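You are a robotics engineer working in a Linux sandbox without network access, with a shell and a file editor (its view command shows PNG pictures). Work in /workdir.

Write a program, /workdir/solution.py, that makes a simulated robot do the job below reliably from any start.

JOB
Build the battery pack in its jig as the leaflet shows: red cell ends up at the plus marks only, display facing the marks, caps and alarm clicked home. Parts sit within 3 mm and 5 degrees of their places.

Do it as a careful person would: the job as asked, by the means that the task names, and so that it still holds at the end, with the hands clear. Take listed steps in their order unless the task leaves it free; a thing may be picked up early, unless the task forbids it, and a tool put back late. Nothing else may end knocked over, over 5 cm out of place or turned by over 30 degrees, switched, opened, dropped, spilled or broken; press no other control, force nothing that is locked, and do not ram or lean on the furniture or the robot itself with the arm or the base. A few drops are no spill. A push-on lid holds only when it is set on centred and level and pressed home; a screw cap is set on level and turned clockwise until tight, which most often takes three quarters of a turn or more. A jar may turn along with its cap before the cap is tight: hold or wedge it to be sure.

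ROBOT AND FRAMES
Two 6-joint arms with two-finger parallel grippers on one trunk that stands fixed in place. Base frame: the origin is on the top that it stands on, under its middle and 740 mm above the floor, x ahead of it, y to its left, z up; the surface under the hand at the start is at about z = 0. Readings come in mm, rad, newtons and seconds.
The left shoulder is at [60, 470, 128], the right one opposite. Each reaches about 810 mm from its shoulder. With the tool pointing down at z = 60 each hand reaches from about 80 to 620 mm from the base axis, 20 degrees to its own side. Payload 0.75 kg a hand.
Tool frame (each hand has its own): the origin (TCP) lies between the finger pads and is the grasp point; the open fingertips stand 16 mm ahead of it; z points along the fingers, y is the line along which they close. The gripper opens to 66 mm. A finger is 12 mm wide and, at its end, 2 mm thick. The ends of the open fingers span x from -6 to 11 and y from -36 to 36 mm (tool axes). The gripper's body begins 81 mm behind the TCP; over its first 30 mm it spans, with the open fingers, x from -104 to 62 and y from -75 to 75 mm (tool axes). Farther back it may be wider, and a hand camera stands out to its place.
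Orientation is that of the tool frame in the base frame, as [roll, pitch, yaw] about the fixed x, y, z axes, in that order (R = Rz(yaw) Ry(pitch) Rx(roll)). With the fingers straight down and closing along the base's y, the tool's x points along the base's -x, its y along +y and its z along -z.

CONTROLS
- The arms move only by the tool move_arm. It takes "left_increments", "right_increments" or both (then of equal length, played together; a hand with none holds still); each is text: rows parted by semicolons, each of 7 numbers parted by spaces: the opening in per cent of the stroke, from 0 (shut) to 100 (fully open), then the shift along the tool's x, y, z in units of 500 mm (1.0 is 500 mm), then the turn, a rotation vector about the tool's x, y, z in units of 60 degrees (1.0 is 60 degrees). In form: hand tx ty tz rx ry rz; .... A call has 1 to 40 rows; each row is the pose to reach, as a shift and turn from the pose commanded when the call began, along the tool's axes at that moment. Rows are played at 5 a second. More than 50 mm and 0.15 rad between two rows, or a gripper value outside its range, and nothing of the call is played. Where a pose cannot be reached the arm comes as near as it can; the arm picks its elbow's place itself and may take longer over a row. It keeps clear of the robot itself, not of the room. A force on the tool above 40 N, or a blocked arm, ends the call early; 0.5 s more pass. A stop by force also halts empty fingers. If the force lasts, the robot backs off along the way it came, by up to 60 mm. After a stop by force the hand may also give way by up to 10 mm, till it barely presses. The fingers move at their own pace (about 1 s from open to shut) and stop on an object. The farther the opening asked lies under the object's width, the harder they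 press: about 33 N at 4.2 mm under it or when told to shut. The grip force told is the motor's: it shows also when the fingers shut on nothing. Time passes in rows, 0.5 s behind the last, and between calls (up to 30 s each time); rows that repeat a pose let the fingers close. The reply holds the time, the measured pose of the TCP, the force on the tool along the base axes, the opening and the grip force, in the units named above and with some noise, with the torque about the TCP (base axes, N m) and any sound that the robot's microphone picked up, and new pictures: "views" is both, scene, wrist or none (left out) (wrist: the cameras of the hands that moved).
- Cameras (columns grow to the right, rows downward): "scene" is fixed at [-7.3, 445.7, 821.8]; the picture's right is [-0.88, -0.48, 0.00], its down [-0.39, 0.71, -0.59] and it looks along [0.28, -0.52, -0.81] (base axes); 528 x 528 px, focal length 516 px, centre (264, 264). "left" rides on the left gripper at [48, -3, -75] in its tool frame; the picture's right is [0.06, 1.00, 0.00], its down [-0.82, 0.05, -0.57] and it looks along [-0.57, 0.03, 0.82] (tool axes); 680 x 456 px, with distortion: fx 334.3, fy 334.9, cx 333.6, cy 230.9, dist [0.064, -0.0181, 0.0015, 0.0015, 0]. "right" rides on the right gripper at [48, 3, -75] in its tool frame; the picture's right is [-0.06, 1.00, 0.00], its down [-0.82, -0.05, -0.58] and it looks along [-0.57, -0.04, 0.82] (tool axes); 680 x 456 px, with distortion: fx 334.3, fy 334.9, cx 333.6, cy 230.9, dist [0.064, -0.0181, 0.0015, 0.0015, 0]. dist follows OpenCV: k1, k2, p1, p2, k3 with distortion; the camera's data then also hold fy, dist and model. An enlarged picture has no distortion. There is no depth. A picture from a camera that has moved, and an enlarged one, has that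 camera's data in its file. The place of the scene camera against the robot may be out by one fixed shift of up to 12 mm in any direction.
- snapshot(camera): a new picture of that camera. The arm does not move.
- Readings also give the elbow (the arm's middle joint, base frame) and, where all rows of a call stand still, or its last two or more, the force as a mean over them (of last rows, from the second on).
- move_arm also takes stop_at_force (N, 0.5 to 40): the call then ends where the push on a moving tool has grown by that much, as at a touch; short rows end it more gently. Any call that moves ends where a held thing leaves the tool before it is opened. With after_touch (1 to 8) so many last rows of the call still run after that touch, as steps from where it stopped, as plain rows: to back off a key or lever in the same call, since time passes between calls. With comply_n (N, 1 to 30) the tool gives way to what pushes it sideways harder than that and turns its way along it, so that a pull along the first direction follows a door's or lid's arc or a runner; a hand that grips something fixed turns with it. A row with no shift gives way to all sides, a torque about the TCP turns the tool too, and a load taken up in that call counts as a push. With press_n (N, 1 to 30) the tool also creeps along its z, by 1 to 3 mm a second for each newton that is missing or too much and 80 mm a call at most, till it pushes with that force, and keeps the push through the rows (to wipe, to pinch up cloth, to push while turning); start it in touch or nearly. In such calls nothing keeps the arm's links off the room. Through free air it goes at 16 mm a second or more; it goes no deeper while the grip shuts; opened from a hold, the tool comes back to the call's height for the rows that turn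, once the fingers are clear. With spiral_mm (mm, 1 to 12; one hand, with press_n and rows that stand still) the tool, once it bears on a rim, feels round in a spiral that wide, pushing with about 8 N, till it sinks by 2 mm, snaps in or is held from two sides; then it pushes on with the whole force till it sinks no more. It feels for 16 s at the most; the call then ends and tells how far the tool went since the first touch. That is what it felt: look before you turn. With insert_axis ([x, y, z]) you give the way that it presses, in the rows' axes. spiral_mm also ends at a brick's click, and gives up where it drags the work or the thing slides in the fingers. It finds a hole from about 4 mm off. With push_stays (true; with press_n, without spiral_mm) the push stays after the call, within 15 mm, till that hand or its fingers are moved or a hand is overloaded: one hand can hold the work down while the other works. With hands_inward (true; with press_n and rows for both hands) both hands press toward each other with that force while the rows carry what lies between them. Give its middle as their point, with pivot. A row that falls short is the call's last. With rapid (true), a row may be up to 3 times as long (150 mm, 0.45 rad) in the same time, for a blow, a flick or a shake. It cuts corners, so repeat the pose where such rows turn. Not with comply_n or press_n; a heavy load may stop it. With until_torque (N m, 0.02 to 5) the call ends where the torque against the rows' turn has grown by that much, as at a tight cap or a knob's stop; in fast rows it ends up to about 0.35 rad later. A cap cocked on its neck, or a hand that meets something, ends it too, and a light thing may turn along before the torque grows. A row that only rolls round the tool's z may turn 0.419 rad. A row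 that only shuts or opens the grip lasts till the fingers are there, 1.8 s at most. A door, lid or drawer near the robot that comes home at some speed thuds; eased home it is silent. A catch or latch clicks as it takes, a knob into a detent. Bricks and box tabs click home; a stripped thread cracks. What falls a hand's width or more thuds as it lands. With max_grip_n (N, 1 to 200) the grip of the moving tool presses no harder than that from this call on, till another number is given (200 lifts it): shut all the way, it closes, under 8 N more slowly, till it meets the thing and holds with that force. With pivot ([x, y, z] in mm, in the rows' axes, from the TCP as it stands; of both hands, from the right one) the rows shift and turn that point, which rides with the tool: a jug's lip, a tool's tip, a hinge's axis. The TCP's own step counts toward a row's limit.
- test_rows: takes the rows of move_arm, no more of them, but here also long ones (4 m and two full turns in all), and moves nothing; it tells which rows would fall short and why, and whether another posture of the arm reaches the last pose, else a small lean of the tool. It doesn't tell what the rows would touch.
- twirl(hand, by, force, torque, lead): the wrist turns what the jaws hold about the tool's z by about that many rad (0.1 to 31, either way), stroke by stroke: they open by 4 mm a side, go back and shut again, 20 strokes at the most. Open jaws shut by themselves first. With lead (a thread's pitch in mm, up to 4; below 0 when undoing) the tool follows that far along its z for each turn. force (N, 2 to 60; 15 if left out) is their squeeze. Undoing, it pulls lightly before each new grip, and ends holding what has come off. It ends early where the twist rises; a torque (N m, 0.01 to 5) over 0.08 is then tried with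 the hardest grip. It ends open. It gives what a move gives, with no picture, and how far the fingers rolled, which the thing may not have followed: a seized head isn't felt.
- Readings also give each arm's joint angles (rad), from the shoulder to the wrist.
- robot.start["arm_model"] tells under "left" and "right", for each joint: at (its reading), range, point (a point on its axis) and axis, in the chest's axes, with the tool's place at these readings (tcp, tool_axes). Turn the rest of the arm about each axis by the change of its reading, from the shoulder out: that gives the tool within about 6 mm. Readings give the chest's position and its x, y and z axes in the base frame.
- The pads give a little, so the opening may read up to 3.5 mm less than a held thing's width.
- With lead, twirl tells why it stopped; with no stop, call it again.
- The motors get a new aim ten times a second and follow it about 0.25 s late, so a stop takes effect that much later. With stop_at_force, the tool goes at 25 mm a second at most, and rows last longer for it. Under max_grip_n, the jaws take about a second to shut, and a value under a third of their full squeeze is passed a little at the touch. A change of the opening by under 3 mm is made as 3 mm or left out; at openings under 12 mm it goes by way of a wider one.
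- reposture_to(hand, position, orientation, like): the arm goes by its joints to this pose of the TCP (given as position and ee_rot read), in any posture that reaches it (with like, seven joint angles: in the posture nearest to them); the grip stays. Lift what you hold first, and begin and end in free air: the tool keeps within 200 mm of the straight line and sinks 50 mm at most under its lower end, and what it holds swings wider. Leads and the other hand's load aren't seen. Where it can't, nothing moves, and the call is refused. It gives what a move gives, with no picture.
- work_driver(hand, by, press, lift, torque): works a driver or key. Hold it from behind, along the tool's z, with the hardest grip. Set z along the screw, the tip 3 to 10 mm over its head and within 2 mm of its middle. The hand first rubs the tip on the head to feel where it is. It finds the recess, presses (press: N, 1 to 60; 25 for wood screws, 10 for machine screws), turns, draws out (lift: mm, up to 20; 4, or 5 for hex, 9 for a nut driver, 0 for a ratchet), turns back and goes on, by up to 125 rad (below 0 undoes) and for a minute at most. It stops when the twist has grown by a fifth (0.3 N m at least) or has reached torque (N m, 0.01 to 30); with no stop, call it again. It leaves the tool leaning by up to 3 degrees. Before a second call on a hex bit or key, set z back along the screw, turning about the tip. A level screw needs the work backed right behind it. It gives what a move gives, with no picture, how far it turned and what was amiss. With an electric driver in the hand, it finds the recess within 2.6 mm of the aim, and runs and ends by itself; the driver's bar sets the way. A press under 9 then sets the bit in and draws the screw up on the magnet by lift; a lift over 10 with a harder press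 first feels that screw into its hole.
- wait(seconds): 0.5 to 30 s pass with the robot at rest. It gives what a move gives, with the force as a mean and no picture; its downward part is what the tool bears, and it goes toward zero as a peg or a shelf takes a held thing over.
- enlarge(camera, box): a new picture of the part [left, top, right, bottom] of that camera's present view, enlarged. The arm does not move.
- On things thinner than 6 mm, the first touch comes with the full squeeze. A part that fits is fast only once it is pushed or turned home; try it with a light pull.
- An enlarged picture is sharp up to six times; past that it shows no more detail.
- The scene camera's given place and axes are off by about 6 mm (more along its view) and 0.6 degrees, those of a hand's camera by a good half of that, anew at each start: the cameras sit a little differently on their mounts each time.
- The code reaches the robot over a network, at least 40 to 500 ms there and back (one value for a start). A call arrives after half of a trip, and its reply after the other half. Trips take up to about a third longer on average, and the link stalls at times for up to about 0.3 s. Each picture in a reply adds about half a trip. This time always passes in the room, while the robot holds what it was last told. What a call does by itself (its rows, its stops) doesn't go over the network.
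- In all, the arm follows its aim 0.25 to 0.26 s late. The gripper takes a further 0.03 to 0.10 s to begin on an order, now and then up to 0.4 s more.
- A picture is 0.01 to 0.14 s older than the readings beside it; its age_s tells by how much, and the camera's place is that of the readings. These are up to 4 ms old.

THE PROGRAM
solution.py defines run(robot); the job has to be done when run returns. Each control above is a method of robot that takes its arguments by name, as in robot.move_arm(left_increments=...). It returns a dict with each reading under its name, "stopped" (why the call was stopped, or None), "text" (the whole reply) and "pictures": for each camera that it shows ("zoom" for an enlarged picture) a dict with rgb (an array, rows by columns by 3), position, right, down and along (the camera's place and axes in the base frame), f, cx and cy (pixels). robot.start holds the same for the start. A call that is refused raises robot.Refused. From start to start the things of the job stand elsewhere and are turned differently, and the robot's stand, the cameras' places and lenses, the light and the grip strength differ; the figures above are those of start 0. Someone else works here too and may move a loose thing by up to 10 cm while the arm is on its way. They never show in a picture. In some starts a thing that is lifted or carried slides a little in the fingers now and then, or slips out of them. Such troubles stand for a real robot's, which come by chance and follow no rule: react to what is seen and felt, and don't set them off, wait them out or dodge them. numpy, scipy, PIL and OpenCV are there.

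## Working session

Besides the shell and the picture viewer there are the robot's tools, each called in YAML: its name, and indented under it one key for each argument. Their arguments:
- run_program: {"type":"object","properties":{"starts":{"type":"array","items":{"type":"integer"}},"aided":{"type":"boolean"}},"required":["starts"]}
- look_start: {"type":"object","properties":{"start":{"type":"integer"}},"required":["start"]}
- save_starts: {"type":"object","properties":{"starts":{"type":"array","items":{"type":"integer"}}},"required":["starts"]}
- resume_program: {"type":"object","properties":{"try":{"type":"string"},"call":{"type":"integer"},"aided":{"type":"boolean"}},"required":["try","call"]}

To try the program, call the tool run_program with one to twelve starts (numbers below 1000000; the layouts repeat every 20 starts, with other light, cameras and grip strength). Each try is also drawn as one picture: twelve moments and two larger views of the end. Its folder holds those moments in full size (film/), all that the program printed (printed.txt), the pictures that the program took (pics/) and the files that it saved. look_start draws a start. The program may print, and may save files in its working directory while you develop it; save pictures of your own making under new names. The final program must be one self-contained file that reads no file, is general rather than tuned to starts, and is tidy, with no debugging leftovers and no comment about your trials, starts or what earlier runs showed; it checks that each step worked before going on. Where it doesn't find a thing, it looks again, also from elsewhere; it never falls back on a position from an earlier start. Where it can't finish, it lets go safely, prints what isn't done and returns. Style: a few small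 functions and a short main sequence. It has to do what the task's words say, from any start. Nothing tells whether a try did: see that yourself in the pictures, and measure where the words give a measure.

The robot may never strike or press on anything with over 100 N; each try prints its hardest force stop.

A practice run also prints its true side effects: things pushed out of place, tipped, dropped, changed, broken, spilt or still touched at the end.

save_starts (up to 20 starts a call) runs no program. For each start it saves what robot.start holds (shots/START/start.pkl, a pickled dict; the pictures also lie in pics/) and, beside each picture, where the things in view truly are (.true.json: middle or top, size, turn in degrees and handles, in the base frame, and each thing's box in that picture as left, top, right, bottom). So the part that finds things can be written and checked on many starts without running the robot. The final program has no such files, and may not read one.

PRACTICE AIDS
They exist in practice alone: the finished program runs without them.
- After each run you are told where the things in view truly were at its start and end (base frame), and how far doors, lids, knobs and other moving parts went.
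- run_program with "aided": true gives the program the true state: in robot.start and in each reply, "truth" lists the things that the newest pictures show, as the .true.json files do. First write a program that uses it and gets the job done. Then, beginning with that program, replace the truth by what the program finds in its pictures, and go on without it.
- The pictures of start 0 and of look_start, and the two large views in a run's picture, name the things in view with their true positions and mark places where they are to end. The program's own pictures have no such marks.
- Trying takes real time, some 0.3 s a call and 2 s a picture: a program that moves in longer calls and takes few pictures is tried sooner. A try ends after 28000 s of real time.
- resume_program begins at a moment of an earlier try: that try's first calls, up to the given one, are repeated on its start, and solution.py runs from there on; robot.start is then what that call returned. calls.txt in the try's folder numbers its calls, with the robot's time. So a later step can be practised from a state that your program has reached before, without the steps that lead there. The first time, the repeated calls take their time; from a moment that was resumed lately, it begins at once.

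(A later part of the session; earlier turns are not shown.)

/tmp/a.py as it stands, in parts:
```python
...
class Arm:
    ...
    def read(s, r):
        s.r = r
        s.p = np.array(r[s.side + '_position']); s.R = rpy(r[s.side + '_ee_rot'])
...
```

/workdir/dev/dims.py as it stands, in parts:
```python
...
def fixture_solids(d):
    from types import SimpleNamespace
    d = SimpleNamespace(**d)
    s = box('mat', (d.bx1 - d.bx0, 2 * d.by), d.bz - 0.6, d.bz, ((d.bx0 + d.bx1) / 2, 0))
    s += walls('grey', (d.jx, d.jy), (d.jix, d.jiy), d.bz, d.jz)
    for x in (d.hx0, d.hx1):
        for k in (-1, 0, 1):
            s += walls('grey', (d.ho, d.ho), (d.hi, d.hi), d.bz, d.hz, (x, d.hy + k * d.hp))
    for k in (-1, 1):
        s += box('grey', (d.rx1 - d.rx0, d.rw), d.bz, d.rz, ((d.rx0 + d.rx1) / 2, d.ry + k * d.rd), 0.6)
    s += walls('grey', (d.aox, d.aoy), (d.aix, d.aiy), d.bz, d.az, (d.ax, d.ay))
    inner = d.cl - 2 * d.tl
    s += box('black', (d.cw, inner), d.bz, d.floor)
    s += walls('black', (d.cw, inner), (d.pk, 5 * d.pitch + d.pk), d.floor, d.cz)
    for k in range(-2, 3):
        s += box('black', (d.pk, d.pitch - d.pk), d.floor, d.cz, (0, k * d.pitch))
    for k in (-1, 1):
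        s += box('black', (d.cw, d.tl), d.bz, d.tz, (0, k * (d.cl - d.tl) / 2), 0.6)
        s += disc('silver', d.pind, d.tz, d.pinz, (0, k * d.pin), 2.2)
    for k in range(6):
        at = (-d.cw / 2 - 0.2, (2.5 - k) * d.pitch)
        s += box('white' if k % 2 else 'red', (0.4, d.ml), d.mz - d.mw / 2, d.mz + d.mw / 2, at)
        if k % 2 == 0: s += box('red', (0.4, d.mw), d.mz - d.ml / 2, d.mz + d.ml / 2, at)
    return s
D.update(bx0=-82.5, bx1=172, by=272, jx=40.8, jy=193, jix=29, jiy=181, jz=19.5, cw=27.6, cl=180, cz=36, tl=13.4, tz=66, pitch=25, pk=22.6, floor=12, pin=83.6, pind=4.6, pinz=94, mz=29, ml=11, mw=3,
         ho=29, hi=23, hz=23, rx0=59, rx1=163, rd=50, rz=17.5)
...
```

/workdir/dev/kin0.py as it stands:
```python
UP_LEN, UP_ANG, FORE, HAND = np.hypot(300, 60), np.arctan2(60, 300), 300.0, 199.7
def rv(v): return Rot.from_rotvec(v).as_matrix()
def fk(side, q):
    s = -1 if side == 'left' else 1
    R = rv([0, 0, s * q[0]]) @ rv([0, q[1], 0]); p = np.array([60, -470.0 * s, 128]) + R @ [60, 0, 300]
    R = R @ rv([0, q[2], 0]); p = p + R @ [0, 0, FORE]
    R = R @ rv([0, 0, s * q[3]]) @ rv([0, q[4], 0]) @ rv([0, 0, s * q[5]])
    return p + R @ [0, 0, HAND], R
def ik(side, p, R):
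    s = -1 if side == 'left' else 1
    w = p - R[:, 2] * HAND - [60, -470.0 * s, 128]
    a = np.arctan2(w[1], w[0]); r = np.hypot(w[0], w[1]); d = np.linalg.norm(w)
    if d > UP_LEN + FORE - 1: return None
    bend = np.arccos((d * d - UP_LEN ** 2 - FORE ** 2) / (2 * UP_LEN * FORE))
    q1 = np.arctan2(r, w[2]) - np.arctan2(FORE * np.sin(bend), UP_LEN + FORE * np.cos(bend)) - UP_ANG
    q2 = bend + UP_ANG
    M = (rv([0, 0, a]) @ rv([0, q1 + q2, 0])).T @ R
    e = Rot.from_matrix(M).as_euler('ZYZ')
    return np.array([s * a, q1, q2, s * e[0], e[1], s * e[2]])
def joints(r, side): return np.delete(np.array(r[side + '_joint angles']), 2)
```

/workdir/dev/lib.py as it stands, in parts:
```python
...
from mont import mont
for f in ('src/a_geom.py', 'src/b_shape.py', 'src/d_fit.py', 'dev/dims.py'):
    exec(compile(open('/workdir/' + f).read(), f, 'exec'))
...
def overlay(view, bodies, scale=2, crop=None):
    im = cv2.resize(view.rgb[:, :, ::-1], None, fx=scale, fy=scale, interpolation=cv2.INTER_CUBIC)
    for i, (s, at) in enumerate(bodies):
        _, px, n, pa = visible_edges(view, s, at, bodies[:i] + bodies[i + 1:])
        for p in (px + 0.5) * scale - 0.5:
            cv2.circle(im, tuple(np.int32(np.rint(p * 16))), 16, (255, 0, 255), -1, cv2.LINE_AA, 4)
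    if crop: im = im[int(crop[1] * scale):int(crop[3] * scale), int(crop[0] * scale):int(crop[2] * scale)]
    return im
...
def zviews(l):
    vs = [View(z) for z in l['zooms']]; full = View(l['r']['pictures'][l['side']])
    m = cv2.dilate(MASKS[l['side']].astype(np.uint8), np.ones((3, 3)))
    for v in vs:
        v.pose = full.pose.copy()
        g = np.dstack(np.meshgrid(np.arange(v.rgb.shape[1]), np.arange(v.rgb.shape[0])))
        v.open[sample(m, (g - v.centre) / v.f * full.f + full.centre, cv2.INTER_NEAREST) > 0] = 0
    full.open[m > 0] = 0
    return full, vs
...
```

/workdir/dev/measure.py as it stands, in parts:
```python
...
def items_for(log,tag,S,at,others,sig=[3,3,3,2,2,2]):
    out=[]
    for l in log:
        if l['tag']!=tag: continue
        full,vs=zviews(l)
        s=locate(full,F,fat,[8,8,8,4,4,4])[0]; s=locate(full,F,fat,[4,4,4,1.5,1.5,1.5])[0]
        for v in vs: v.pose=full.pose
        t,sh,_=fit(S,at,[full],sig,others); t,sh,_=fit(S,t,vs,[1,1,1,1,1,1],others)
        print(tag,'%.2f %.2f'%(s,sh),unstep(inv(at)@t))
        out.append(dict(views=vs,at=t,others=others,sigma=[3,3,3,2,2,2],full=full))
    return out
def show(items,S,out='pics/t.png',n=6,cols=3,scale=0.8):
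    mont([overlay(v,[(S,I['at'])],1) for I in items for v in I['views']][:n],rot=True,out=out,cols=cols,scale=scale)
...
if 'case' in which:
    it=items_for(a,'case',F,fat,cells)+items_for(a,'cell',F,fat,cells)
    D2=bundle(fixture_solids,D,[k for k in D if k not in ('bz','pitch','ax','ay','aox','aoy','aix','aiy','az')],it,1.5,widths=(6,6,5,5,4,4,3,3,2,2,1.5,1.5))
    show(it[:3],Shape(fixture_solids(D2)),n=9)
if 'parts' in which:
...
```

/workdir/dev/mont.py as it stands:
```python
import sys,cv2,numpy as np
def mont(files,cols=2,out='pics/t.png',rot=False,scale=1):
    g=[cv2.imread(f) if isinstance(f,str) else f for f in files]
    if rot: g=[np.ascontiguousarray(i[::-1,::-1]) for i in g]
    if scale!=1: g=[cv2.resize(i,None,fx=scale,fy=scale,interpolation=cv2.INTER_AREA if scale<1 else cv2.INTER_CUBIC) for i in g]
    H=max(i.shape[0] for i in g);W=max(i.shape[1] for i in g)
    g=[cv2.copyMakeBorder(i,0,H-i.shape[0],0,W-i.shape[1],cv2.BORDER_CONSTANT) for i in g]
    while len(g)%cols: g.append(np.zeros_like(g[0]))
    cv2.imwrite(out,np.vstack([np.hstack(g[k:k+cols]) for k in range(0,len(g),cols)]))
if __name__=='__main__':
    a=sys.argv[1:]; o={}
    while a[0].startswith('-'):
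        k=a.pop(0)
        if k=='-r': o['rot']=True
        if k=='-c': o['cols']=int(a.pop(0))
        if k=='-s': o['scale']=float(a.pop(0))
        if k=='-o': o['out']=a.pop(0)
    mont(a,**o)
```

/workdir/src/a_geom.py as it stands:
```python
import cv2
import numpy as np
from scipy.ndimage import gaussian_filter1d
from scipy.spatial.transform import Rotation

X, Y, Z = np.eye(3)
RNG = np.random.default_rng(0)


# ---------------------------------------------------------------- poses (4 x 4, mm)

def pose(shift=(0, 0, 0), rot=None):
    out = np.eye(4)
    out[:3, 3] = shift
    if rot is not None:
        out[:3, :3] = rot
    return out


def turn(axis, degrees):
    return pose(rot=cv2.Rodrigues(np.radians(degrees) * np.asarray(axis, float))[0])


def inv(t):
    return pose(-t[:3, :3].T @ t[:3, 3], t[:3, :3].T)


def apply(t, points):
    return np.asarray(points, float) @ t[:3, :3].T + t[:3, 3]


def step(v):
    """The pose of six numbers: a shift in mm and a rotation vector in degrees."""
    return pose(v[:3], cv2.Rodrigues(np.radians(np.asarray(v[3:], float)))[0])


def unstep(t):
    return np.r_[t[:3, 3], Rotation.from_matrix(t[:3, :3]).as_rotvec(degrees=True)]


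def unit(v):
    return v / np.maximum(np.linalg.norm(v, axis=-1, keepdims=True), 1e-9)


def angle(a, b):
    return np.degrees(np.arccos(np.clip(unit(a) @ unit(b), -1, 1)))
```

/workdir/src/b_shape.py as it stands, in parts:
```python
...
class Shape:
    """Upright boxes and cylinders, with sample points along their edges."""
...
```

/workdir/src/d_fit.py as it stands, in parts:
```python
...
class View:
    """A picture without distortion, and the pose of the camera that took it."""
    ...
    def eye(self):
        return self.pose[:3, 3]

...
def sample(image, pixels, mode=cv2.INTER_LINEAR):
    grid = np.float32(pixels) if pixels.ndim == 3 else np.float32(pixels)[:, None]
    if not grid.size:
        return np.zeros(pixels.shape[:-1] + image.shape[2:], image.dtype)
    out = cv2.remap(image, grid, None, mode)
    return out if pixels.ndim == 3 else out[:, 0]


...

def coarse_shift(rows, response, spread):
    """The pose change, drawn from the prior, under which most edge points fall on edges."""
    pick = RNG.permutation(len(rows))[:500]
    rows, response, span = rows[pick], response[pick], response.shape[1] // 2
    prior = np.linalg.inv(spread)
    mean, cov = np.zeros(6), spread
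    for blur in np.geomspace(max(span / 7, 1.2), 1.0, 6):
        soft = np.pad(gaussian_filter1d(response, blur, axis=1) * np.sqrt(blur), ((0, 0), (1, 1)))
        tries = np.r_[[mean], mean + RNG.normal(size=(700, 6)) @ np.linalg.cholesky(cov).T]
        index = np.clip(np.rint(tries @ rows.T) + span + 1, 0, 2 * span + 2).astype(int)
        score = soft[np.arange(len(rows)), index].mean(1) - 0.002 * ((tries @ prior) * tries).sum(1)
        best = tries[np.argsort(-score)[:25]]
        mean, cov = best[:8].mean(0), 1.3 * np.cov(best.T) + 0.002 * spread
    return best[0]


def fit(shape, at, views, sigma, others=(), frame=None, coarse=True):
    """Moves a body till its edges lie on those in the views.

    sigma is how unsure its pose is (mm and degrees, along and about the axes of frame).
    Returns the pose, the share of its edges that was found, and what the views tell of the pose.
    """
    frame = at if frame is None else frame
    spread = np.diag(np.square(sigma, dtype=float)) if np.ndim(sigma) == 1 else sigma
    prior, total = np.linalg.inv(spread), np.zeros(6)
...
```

View /workdir/pics/t.png

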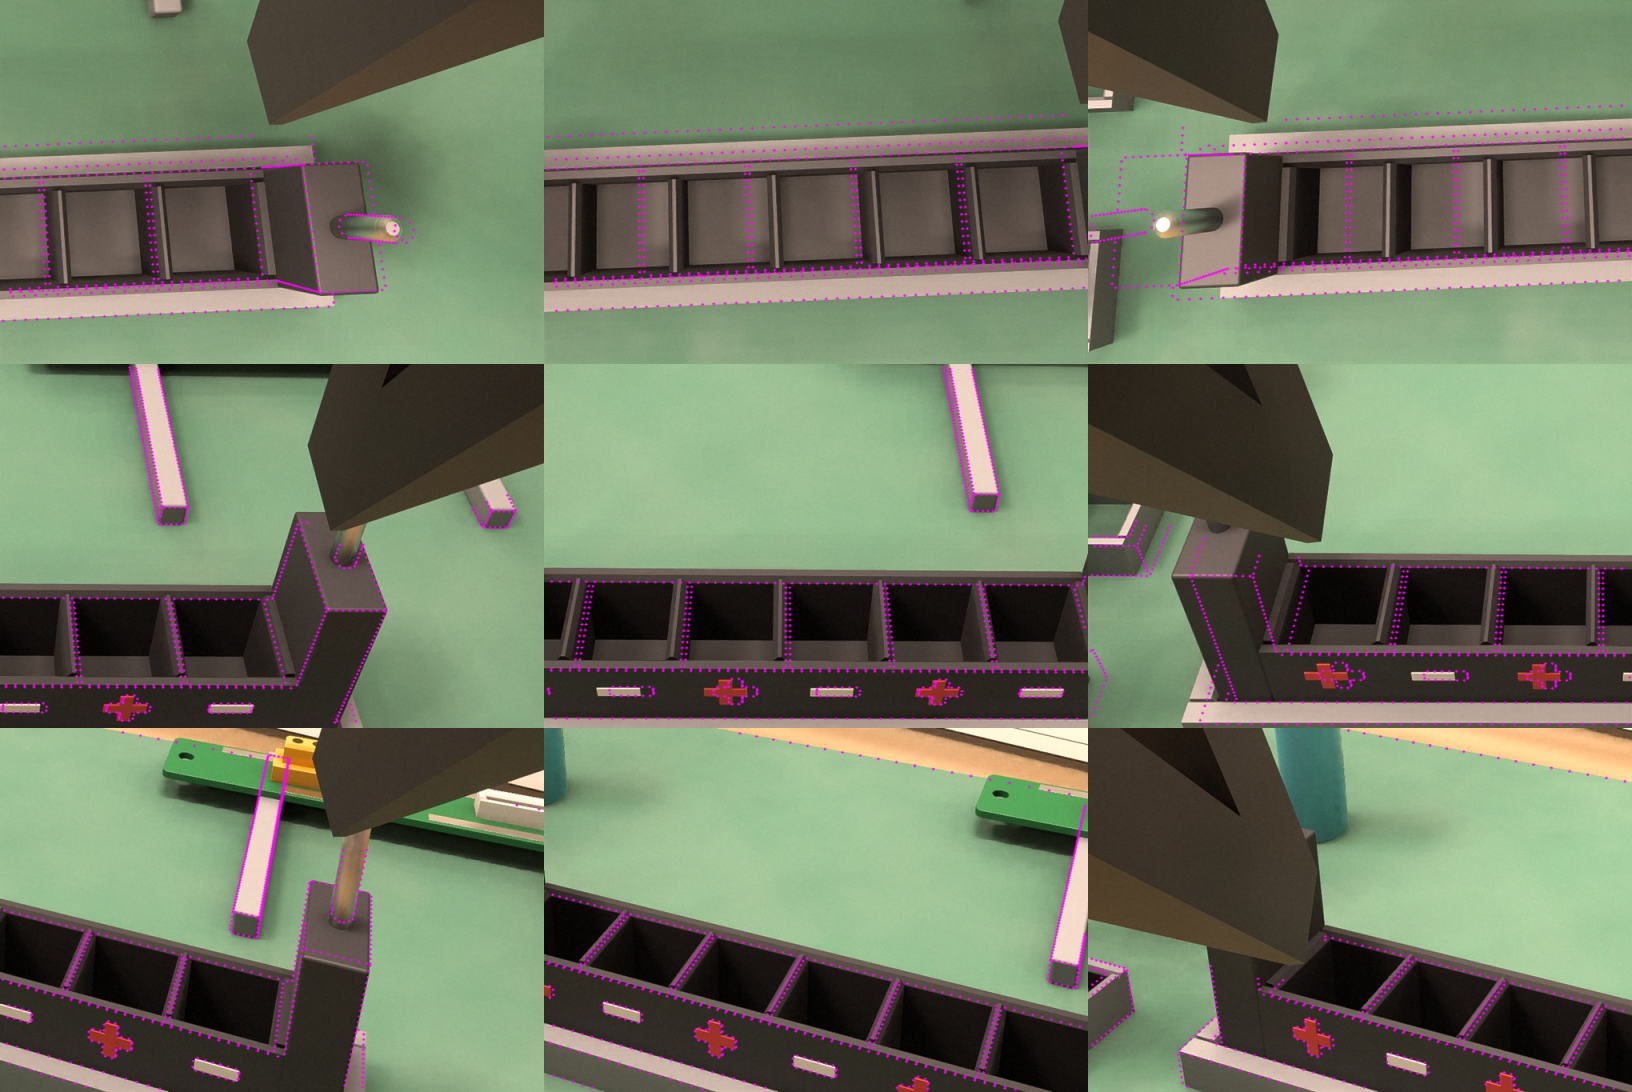

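View /workdir/pics/u.png

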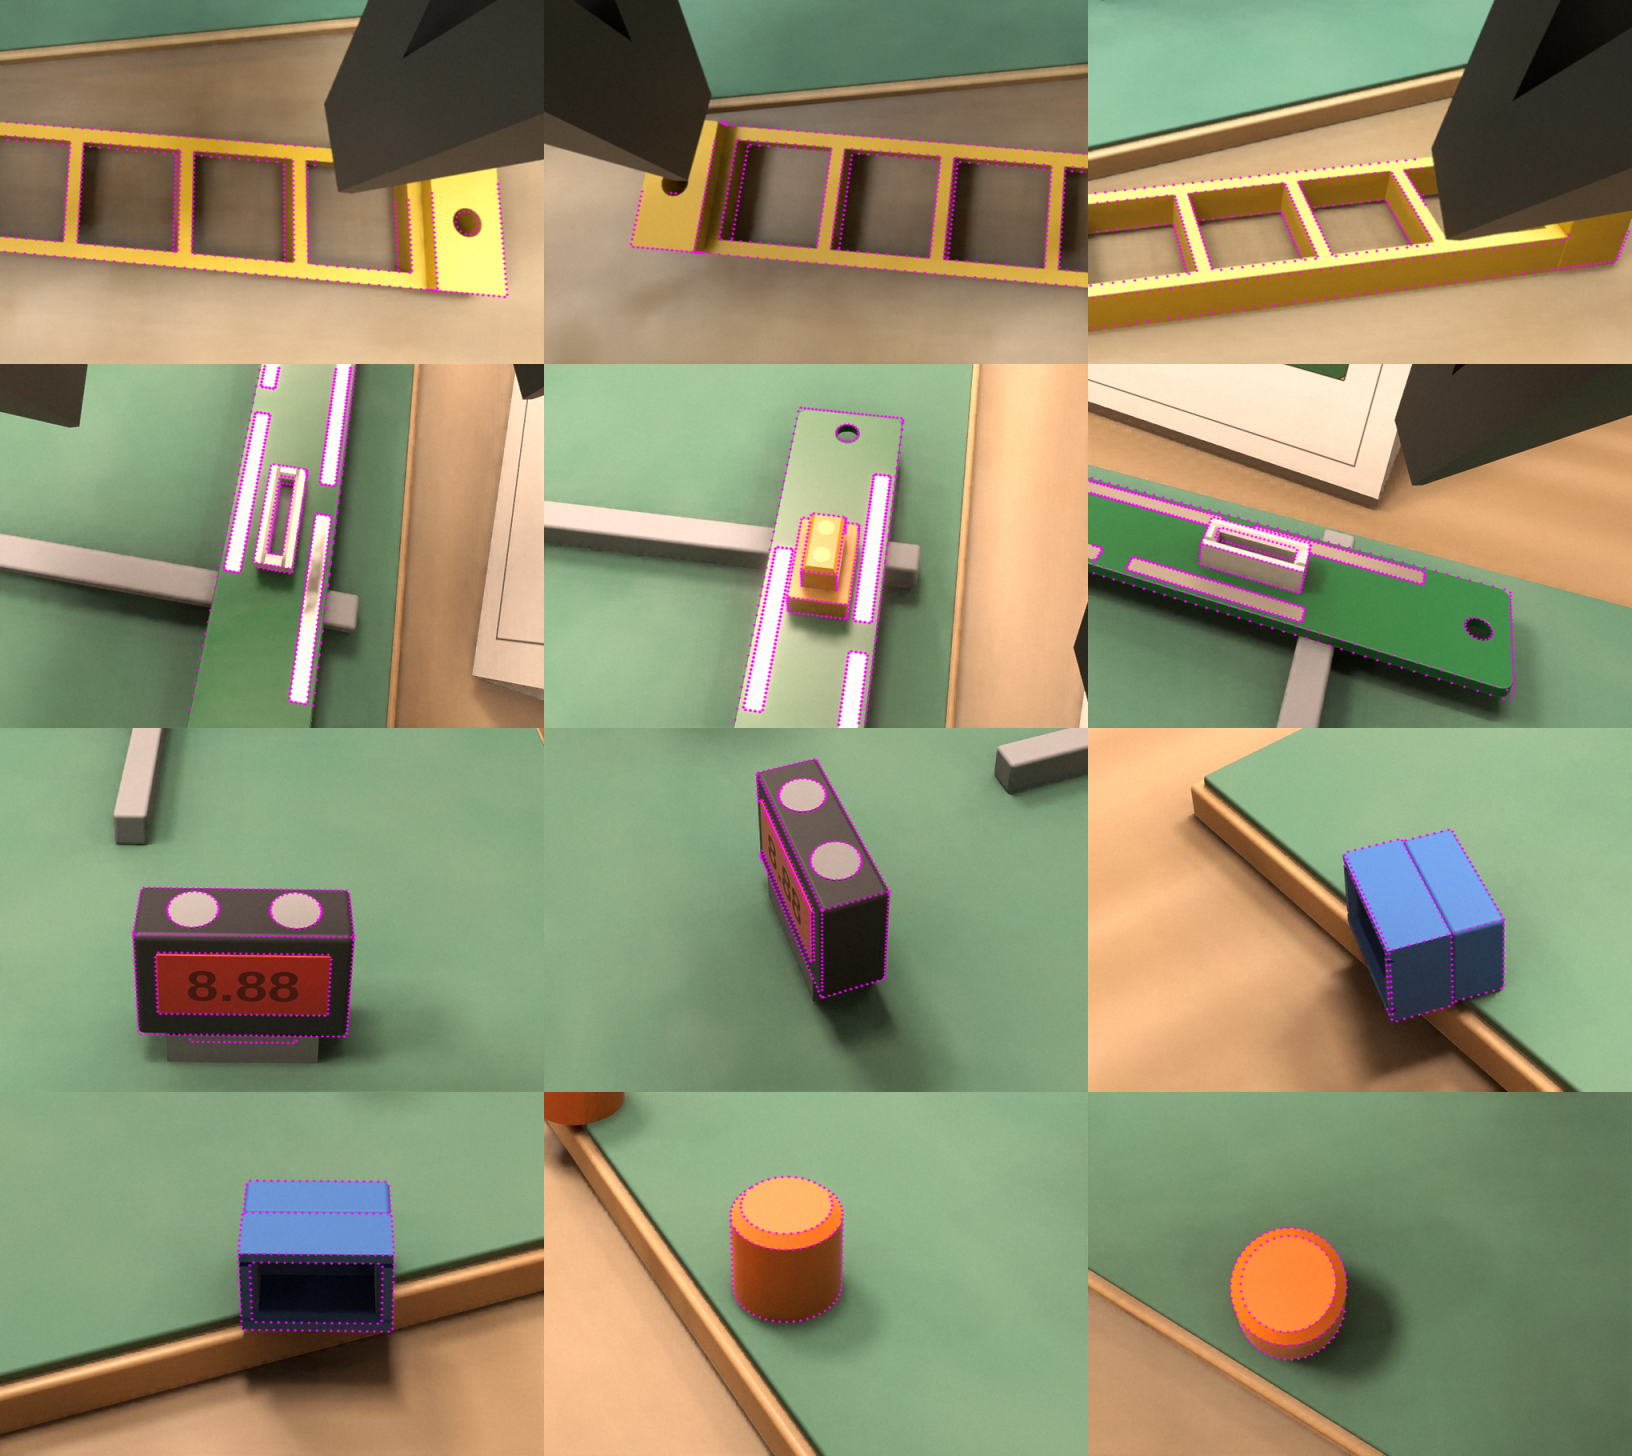

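```bash
cd /workdir; cat > /tmp/t.py <<'EOF'
exec(open('/workdir/dev/lib.py').read())
a=pickle.load(open('runs/005_start0/log.pkl','rb'))
for l in a[:8]:
    f=View(l['r']['pictures'][l['side']])
    print(l['tag'],l['r']['right_joint angles'])
    for z in l['zooms']:
        v=View(z); print('   ',unstep(inv(f.pose)@v.pose),z['f'],z['cx'],z['cy'],z['rgb'].shape)
        k=f.f/v.f; g=np.dstack(np.meshgrid(np.arange(680),np.arange(v.rgb.shape[0]))); w=sample(f.rgb,(g-v.centre)*k+f.centre,cv2.INTER_CUBIC)
        A=np.float32(w.mean(2)); B=cv2.GaussianBlur(np.float32(v.rgb.mean(2)),(0,0),0.7/k)
        M=np.eye(2,3,dtype=np.float32)
        try: cv2.findTransformECC(A,B,M,cv2.MOTION_AFFINE); print('        shift in full px',(M@[340,228,1]-[340,228])*k,'scale',M[0,0],M[1,1])
        except Exception as e: print('fail')
EOF
python3 /tmp/t.py
```

```text
case [0.96, 0.874, 0.0, 0.286, 0.356, 2.117, 1.134]
    [ 0.14  0.6  -1.08 -0.15  0.26  0.08] 1251.4 745.3 561.9 (455, 680, 3)
        shift in full px [-4.27 -4.21] scale 0.96858984 1.0220647
    [ 0.15  0.68 -1.37 -0.2   0.33  0.11] 1248.3 410.5 587.2 (455, 680, 3)
        shift in full px [-3.37 -6.37] scale 1.0604271 0.97645456
    [ 0.15  0.68 -1.37 -0.2   0.34  0.1 ] 1254.7 71.4 614.1 (455, 680, 3)
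        shift in full px [-10.25  -5.69] scale 0.957548 0.97929263
case [1.379, 0.349, 0.0, 1.267, -0.264, 1.484, 1.395]
    [-0.91 -1.35  1.18  0.05 -0.24 -0.27] 1280.8 678.4 515.5 (455, 680, 3)
        shift in full px [4.5  2.34] scale 1.0277277 0.98564947
    [-1.01 -1.34  1.19  0.05 -0.24 -0.27] 1261.5 340.8 528.0 (455, 680, 3)
        shift in full px [5.75 3.86] scale 1.0079516 0.992822
    [-1.01 -1.27  1.12  0.05 -0.24 -0.27] 1250.6 4.8 543.4 (455, 680, 3)
        shift in full px [4.12 4.59] scale 1.0368376 0.997743
case [1.52, 0.099, 0.0, 1.778, -0.543, 1.122, 1.379]
    [-0.1  -0.01 -0.03 -0.   -0.   -0.01] 1178.3 642.1 566.4 (455, 680, 3)
        shift in full px [ 0.01 -0.19] scale 1.0008017 0.9996169
    [-0.1  -0.01 -0.03 -0.   -0.   -0.01] 1254.9 316.6 528.3 (455, 680, 3)
        shift in full px [-0.04 -0.14] scale 0.9992083 0.9992839
    [-0.16 -0.06 -0.14 -0.   -0.   -0.01] 1347.5 -4.3 495.1 (455, 680, 3)
        shift in full px [-0.01 -0.2 ] scale 1.0007539 0.9979207
case [1.031, 0.246, 0.0, 1.342, 0.044, 1.475, -0.541]
    [ 0.  0.  0. -0. -0.  0.] 1069.9 344.0 722.6 (455, 680, 3)
        shift in full px [-0.08 -0.13] scale 1.0018972 0.99666435
    [ 0.    0.    0.   -0.01 -0.   -0.  ] 1283.0 323.7 544.6 (455, 680, 3)
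        shift in full px [-0.03 -0.38] scale 1.002721 0.99928695
    [ 0.01  0.08  0.06 -0.02 -0.   -0.  ] 1498.2 303.0 289.6 (455, 680, 3)
        shift in full px [ 0.01 -0.44] scale 1.0023037 0.9978829
case [0.911, 0.616, 0.0, 0.773, 0.166, 1.796, -1.847]
    [-0.04  0.01 -0.14 -0.   -0.   -0.  ] 1198.2 19.4 644.9 (455, 680, 3)
        shift in full px [-0.04 -0.26] scale 1.0006268 1.0002817
    [-0.04  0.01 -0.14 -0.   -0.01 -0.01] 1282.5 331.2 546.3 (455, 680, 3)
        shift in full px [ 0.05 -0.19] scale 1.0004228 1.0014428
    [-0.04  0.01 -0.14 -0.   -0.01 -0.01] 1381.5 640.6 450.8 (455, 680, 3)
        shift in full px [ 0.09 -0.28] scale 1.0011896 0.9978841
pcb [0.7, 0.459, 0.0, 1.248, 0.005, 1.45, -1.047]
    [ 0.01 -0.02 -0.14  0.   -0.01 -0.  ] 882.3 310.1 595.9 (455, 680, 3)
        shift in full px [-0.11 -0.16] scale 0.9983327 0.9979485
    [ 0.01 -0.02 -0.14  0.   -0.01 -0.01] 1183.7 372.1 250.3 (455, 680, 3)
        shift in full px [-0.11 -0.23] scale 0.9970113 1.0021232
pcb [0.904, 0.089, 0.0, 1.922, -0.314, 0.787, 0.737]
    [-0.09  0.07 -0.08 -0.01 -0.    0.  ] 982.7 590.6 509.6 (455, 680, 3)
        shift in full px [ 0.02 -0.22] scale 0.9989297 0.9984453
    [-0.09  0.07 -0.08 -0.01 -0.    0.  ] 1121.7 76.0 438.3 (455, 680, 3)
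        shift in full px [-0.16 -0.16] scale 0.99952245 0.9981055
pcb [0.716, 0.545, 0.0, 1.077, 0.089, 1.625, 0.714]
    [ 0.    0.    0.   -0.01  0.    0.01] 1081.2 594.5 489.5 (455, 680, 3)
        shift in full px [ 0.03 -0.24] scale 0.99823445 0.99994004
    [ 0.1  -0.   -0.   -0.01  0.01  0.01] 1064.3 58.8 514.6 (455, 680, 3)
        shift in full px [-0.18 -0.27] scale 0.9994807 1.0002502
```

```bash
cd /workdir
python3 - <<'EOF'
s=open('src/d_fit.py').read()
a=s.index('def coarse_shift'); b=s.index('def fit(')
s=s[:a]+'''def coarse_shift(rows, response, spread):
    """The pose change, searched from many draws of the prior, under which most edge points fall on edges."""
    pick = RNG.permutation(len(rows))[:400]
    rows, response, span = rows[pick], np.pad(response[pick], ((0, 0), (1, 1))), response.shape[1] // 2 + 1
    prior, offsets = np.linalg.inv(spread), np.arange(-span, span + 1)
    outer = (rows[:, :, None] * rows[:, None]).reshape(-1, 36)
    tries = (RNG.normal(size=(1500, 6)) * RNG.uniform(0, 1.4, (1500, 1))) @ np.linalg.cholesky(spread).T
    for blur, keep in zip(np.geomspace(max(span / 12, 1.5), 1.0, 5), (120, 60, 30, 15, 8)):
        mass = gaussian_filter1d(response, blur, axis=1, mode="constant")
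        centre = gaussian_filter1d(response * offsets, blur, axis=1, mode="constant") / (mass + 1e-6)
        mass[:, [0, -1]] = 0
        for _ in range(4):
            index = np.arange(len(rows)), np.clip(np.rint(tries @ rows.T) + span, 0, 2 * span).astype(int)
            trust = mass[index] * blur
            best = np.argsort(0.002 * ((tries @ prior) * tries).sum(1) - np.sqrt(trust + 0.05).mean(1))[:keep]
            trust = trust[best] * 100 / len(rows) / blur ** 2
            pull = (trust * centre[index[0], index[1][best]]) @ rows
            tries = np.linalg.solve((trust @ outer).reshape(-1, 6, 6) + prior, pull[..., None])[..., 0]
    return tries[0]


'''+s[b:]
open('src/d_fit.py','w').write(s)
s=open('dev/lib.py').read()
s=s.replace("        v.pose = full.pose.copy()\n","        v.rel = inv(full.pose) @ v.pose\n")
open('dev/lib.py','w').write(s)
s=open('dev/measure.py').read()
s=s.replace("v.pose=full.pose\n","v.pose=full.pose@v.rel\n").replace("show(it[:3],Shape(fixture_solids(D2)),n=9)","show(it[:3],Shape(fixture_solids(D2)),n=9,scale=0.7)")
s=s.replace("    it=items_for(a,'case',F,fat,cells)+items_for(a,'cell',F,fat,cells)","    a[0]['zooms']=a[0]['zooms'][1:]\n    it=items_for(a,'case',F,fat,cells)+items_for(a,'cell',F,fat,cells)")
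s=s.replace("('bz','pitch',","('bz','pitch','cw',")
open('dev/measure.py','w').write(s)
EOF
sed -i 's/cw=27.6, cl=180,/cw=28, cl=180.5,/' dev/dims.py; python3 dev/measure.py case
```

```text
case 0.53 0.40 [-3.7   0.35 -0.34 -0.76  0.95 -0.09]
case 0.58 0.52 [ 0.83  2.46  1.89  0.27  0.18 -0.09]
case 0.59 0.40 [ 0.24 -0.05 -0.24 -0.11 -0.04 -0.06]
case 0.57 0.52 [-0.23 -0.75  0.72 -0.31 -0.14 -0.03]
case 0.66 0.47 [ 0.03 -0.08 -0.26 -0.1   0.13  0.05]
cell 0.56 0.58 [ 0.11  0.14 -0.98  0.22  0.    0.11]
cell 0.60 0.63 [-0.16 -0.34 -1.11 -0.11  0.26 -0.04]
share [0.39 0.49 0.42 0.44 0.39 0.56 0.6 ] last change 0.45
bx0=-83.92, bx1=171.20, by=272.88, bz=9.20, jx=40.56, jy=193.75, jix=30.09, jiy=181.28, jz=19.34, cw=28.00, cl=180.61, cz=36.20, tl=13.38, tz=65.98, pitch=25.00, pk=23.06, floor=12.00, pin=84.30, pind=4.38, pinz=94.32, mz=29.11, ml=10.36, mw=3.33, ho=28.75, hi=22.62, hz=22.67, hx0=-17.07, hx1=42.93, hy=187.42, hp=44.94, rx0=58.42, rx1=162.79, ry=-111.95, rd=49.98, rw=7.99, rz=17.86, ax=3.00, ay=-190.00, aox=12.00, aoy=30.00, aix=6.50, aiy=24.00, az=16.00
```

View /workdir/pics/t.png

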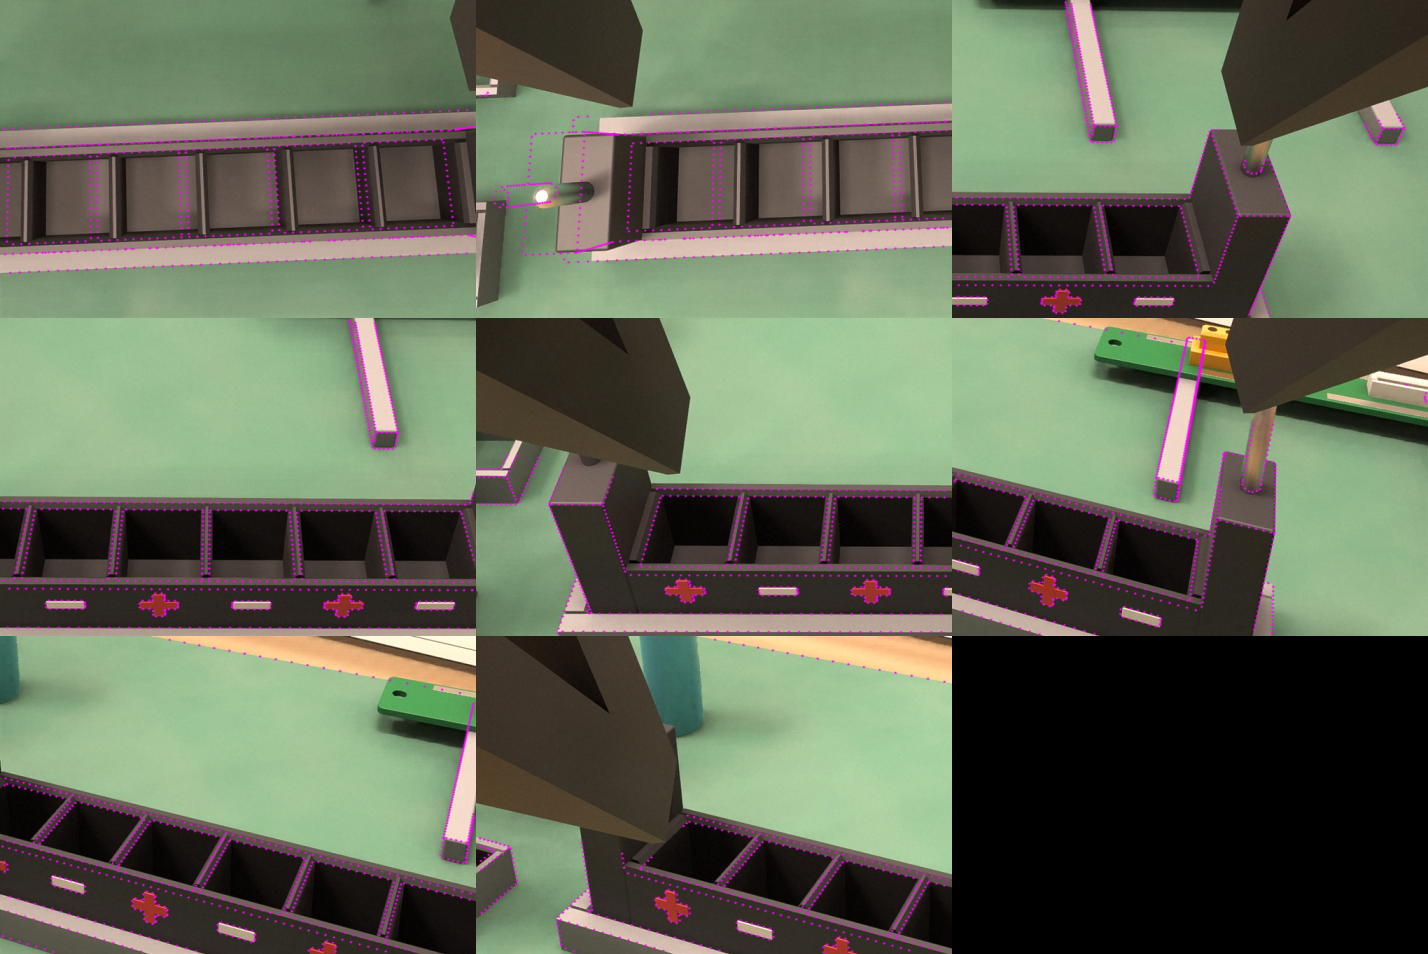

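```bash
cd /workdir; python3 - <<'EOF'
s=open('dev/dims.py').read()
a=s.index("    s += box('black', (d.cw, inner), d.bz, d.floor)"); b=s.index("    for k in (-1, 1):\n        s += box('black', (d.cw, d.tl)")
s=s[:a]+"    s += box('black', (d.cw, inner), d.bz, d.cz)\n"+s[b:]
s+='''D.update(bx0=-83.3, bx1=173.3, by=273.3, jx=40.6, jy=193.3, jix=29.5, jiy=181.5, jz=19.3, cw=28, cl=180.6, cz=38, tl=13.6, tz=66.3, pin=83.5, pind=4.6, pinz=94.3, mz=29.2, ml=10.2, mw=3.1,
  ho=28.7, hi=22.6, hz=22.8, hy=187.2, rx0=58.5, rx1=163, ry=-112, rd=50, rw=8, rz=17.8, aox=10, aoy=26.5, aix=4.5, aiy=20, az=16)
'''
open('dev/dims.py','w').write(s)
s=open('dev/measure.py').read()
s=s.replace("('bz','pitch','cw','ax','ay','aox','aoy','aix','aiy','az')","('bz','pitch','hp','pin','pk','floor')").replace("show(it[:3],Shape(fixture_solids(D2)),n=9,scale=0.7)","mont([overlay(it[0]['full'],[(F,fat)],1)]+[overlay(v,[(Shape(fixture_solids(D2),2),I['at'])],1) for I in it for v in I['views']][1:6],cols=3,rot=True,scale=0.75)")
s=s.replace("+items_for(a,'cell',F,fat,cells)","+items_for(a,'cell',F,fat,cells)+items_for(b,'alarm2',F,fat,[])+items_for(b,'cap2',F,fat,[])")
open('dev/measure.py','w').write(s)
EOF
python3 dev/measure.py case
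```

```text
case 0.49 0.60 [-4.41 -1.56 -1.81 -1.6   1.49 -0.08]
case 0.59 0.65 [ 0.66  2.43  2.56  0.16  0.06 -0.05]
case 0.66 0.56 [-0.08 -0.07  0.33 -0.08  0.04  0.  ]
case 0.53 0.60 [-0.24 -1.61  2.94 -0.65 -0.01  0.04]
case 0.64 0.72 [ 1.44  0.01  2.58 -0.24 -0.81  0.06]
cell 0.56 0.63 [-0.12  0.17  0.07 -0.05 -0.21  0.06]
cell 0.58 0.69 [ 0.27  0.25 -0.23 -0.16 -0.41  0.12]
alarm2 0.62 0.46 [-0.36 -0.36  0.33 -0.04  0.21  0.13]
alarm2 0.63 0.34 [ 0.44 -0.37 -0.68 -0.45  2.11 -0.01]
alarm2 0.45 0.33 [ 0.34 -1.37 -0.53  0.07 -1.07  0.55]
alarm2 0.56 0.51 [ 0.98 -0.63 -0.96 -0.18 -0.01  0.17]
cap2 0.08 0.01 [-1.64 -1.33  1.91  1.05 -1.65  0.9 ]
cap2 0.63 0.93 [ 0.08  0.02 -0.13 -0.04 -0.07 -0.05]
cap2 0.62 0.00 [-0.01 -0.    0.01  0.   -0.    0.  ]
share [0.62 0.7  0.66 0.64 0.65 0.56 0.6  0.47 0.44 0.32 0.44 0.   0.94] last change 0.10
bx0=-82.76, bx1=172.89, by=272.84, bz=9.20, jx=40.77, jy=193.16, jix=30.32, jiy=182.21, jz=19.80, cw=28.19, cl=179.92, cz=38.71, tl=13.27, tz=66.56, pitch=25.00, pk=22.60, floor=12.00, pin=83.50, pind=4.80, pinz=93.91, mz=29.57, ml=10.33, mw=3.33, ho=28.75, hi=22.73, hz=22.78, hx0=-17.04, hx1=42.93, hy=187.17, hp=45.00, rx0=58.78, rx1=163.63, ry=-111.96, rd=49.97, rw=8.03, rz=17.70, ax=3.43, ay=-189.81, aox=12.20, aoy=27.46, aix=4.39, aiy=19.66, az=16.20
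```

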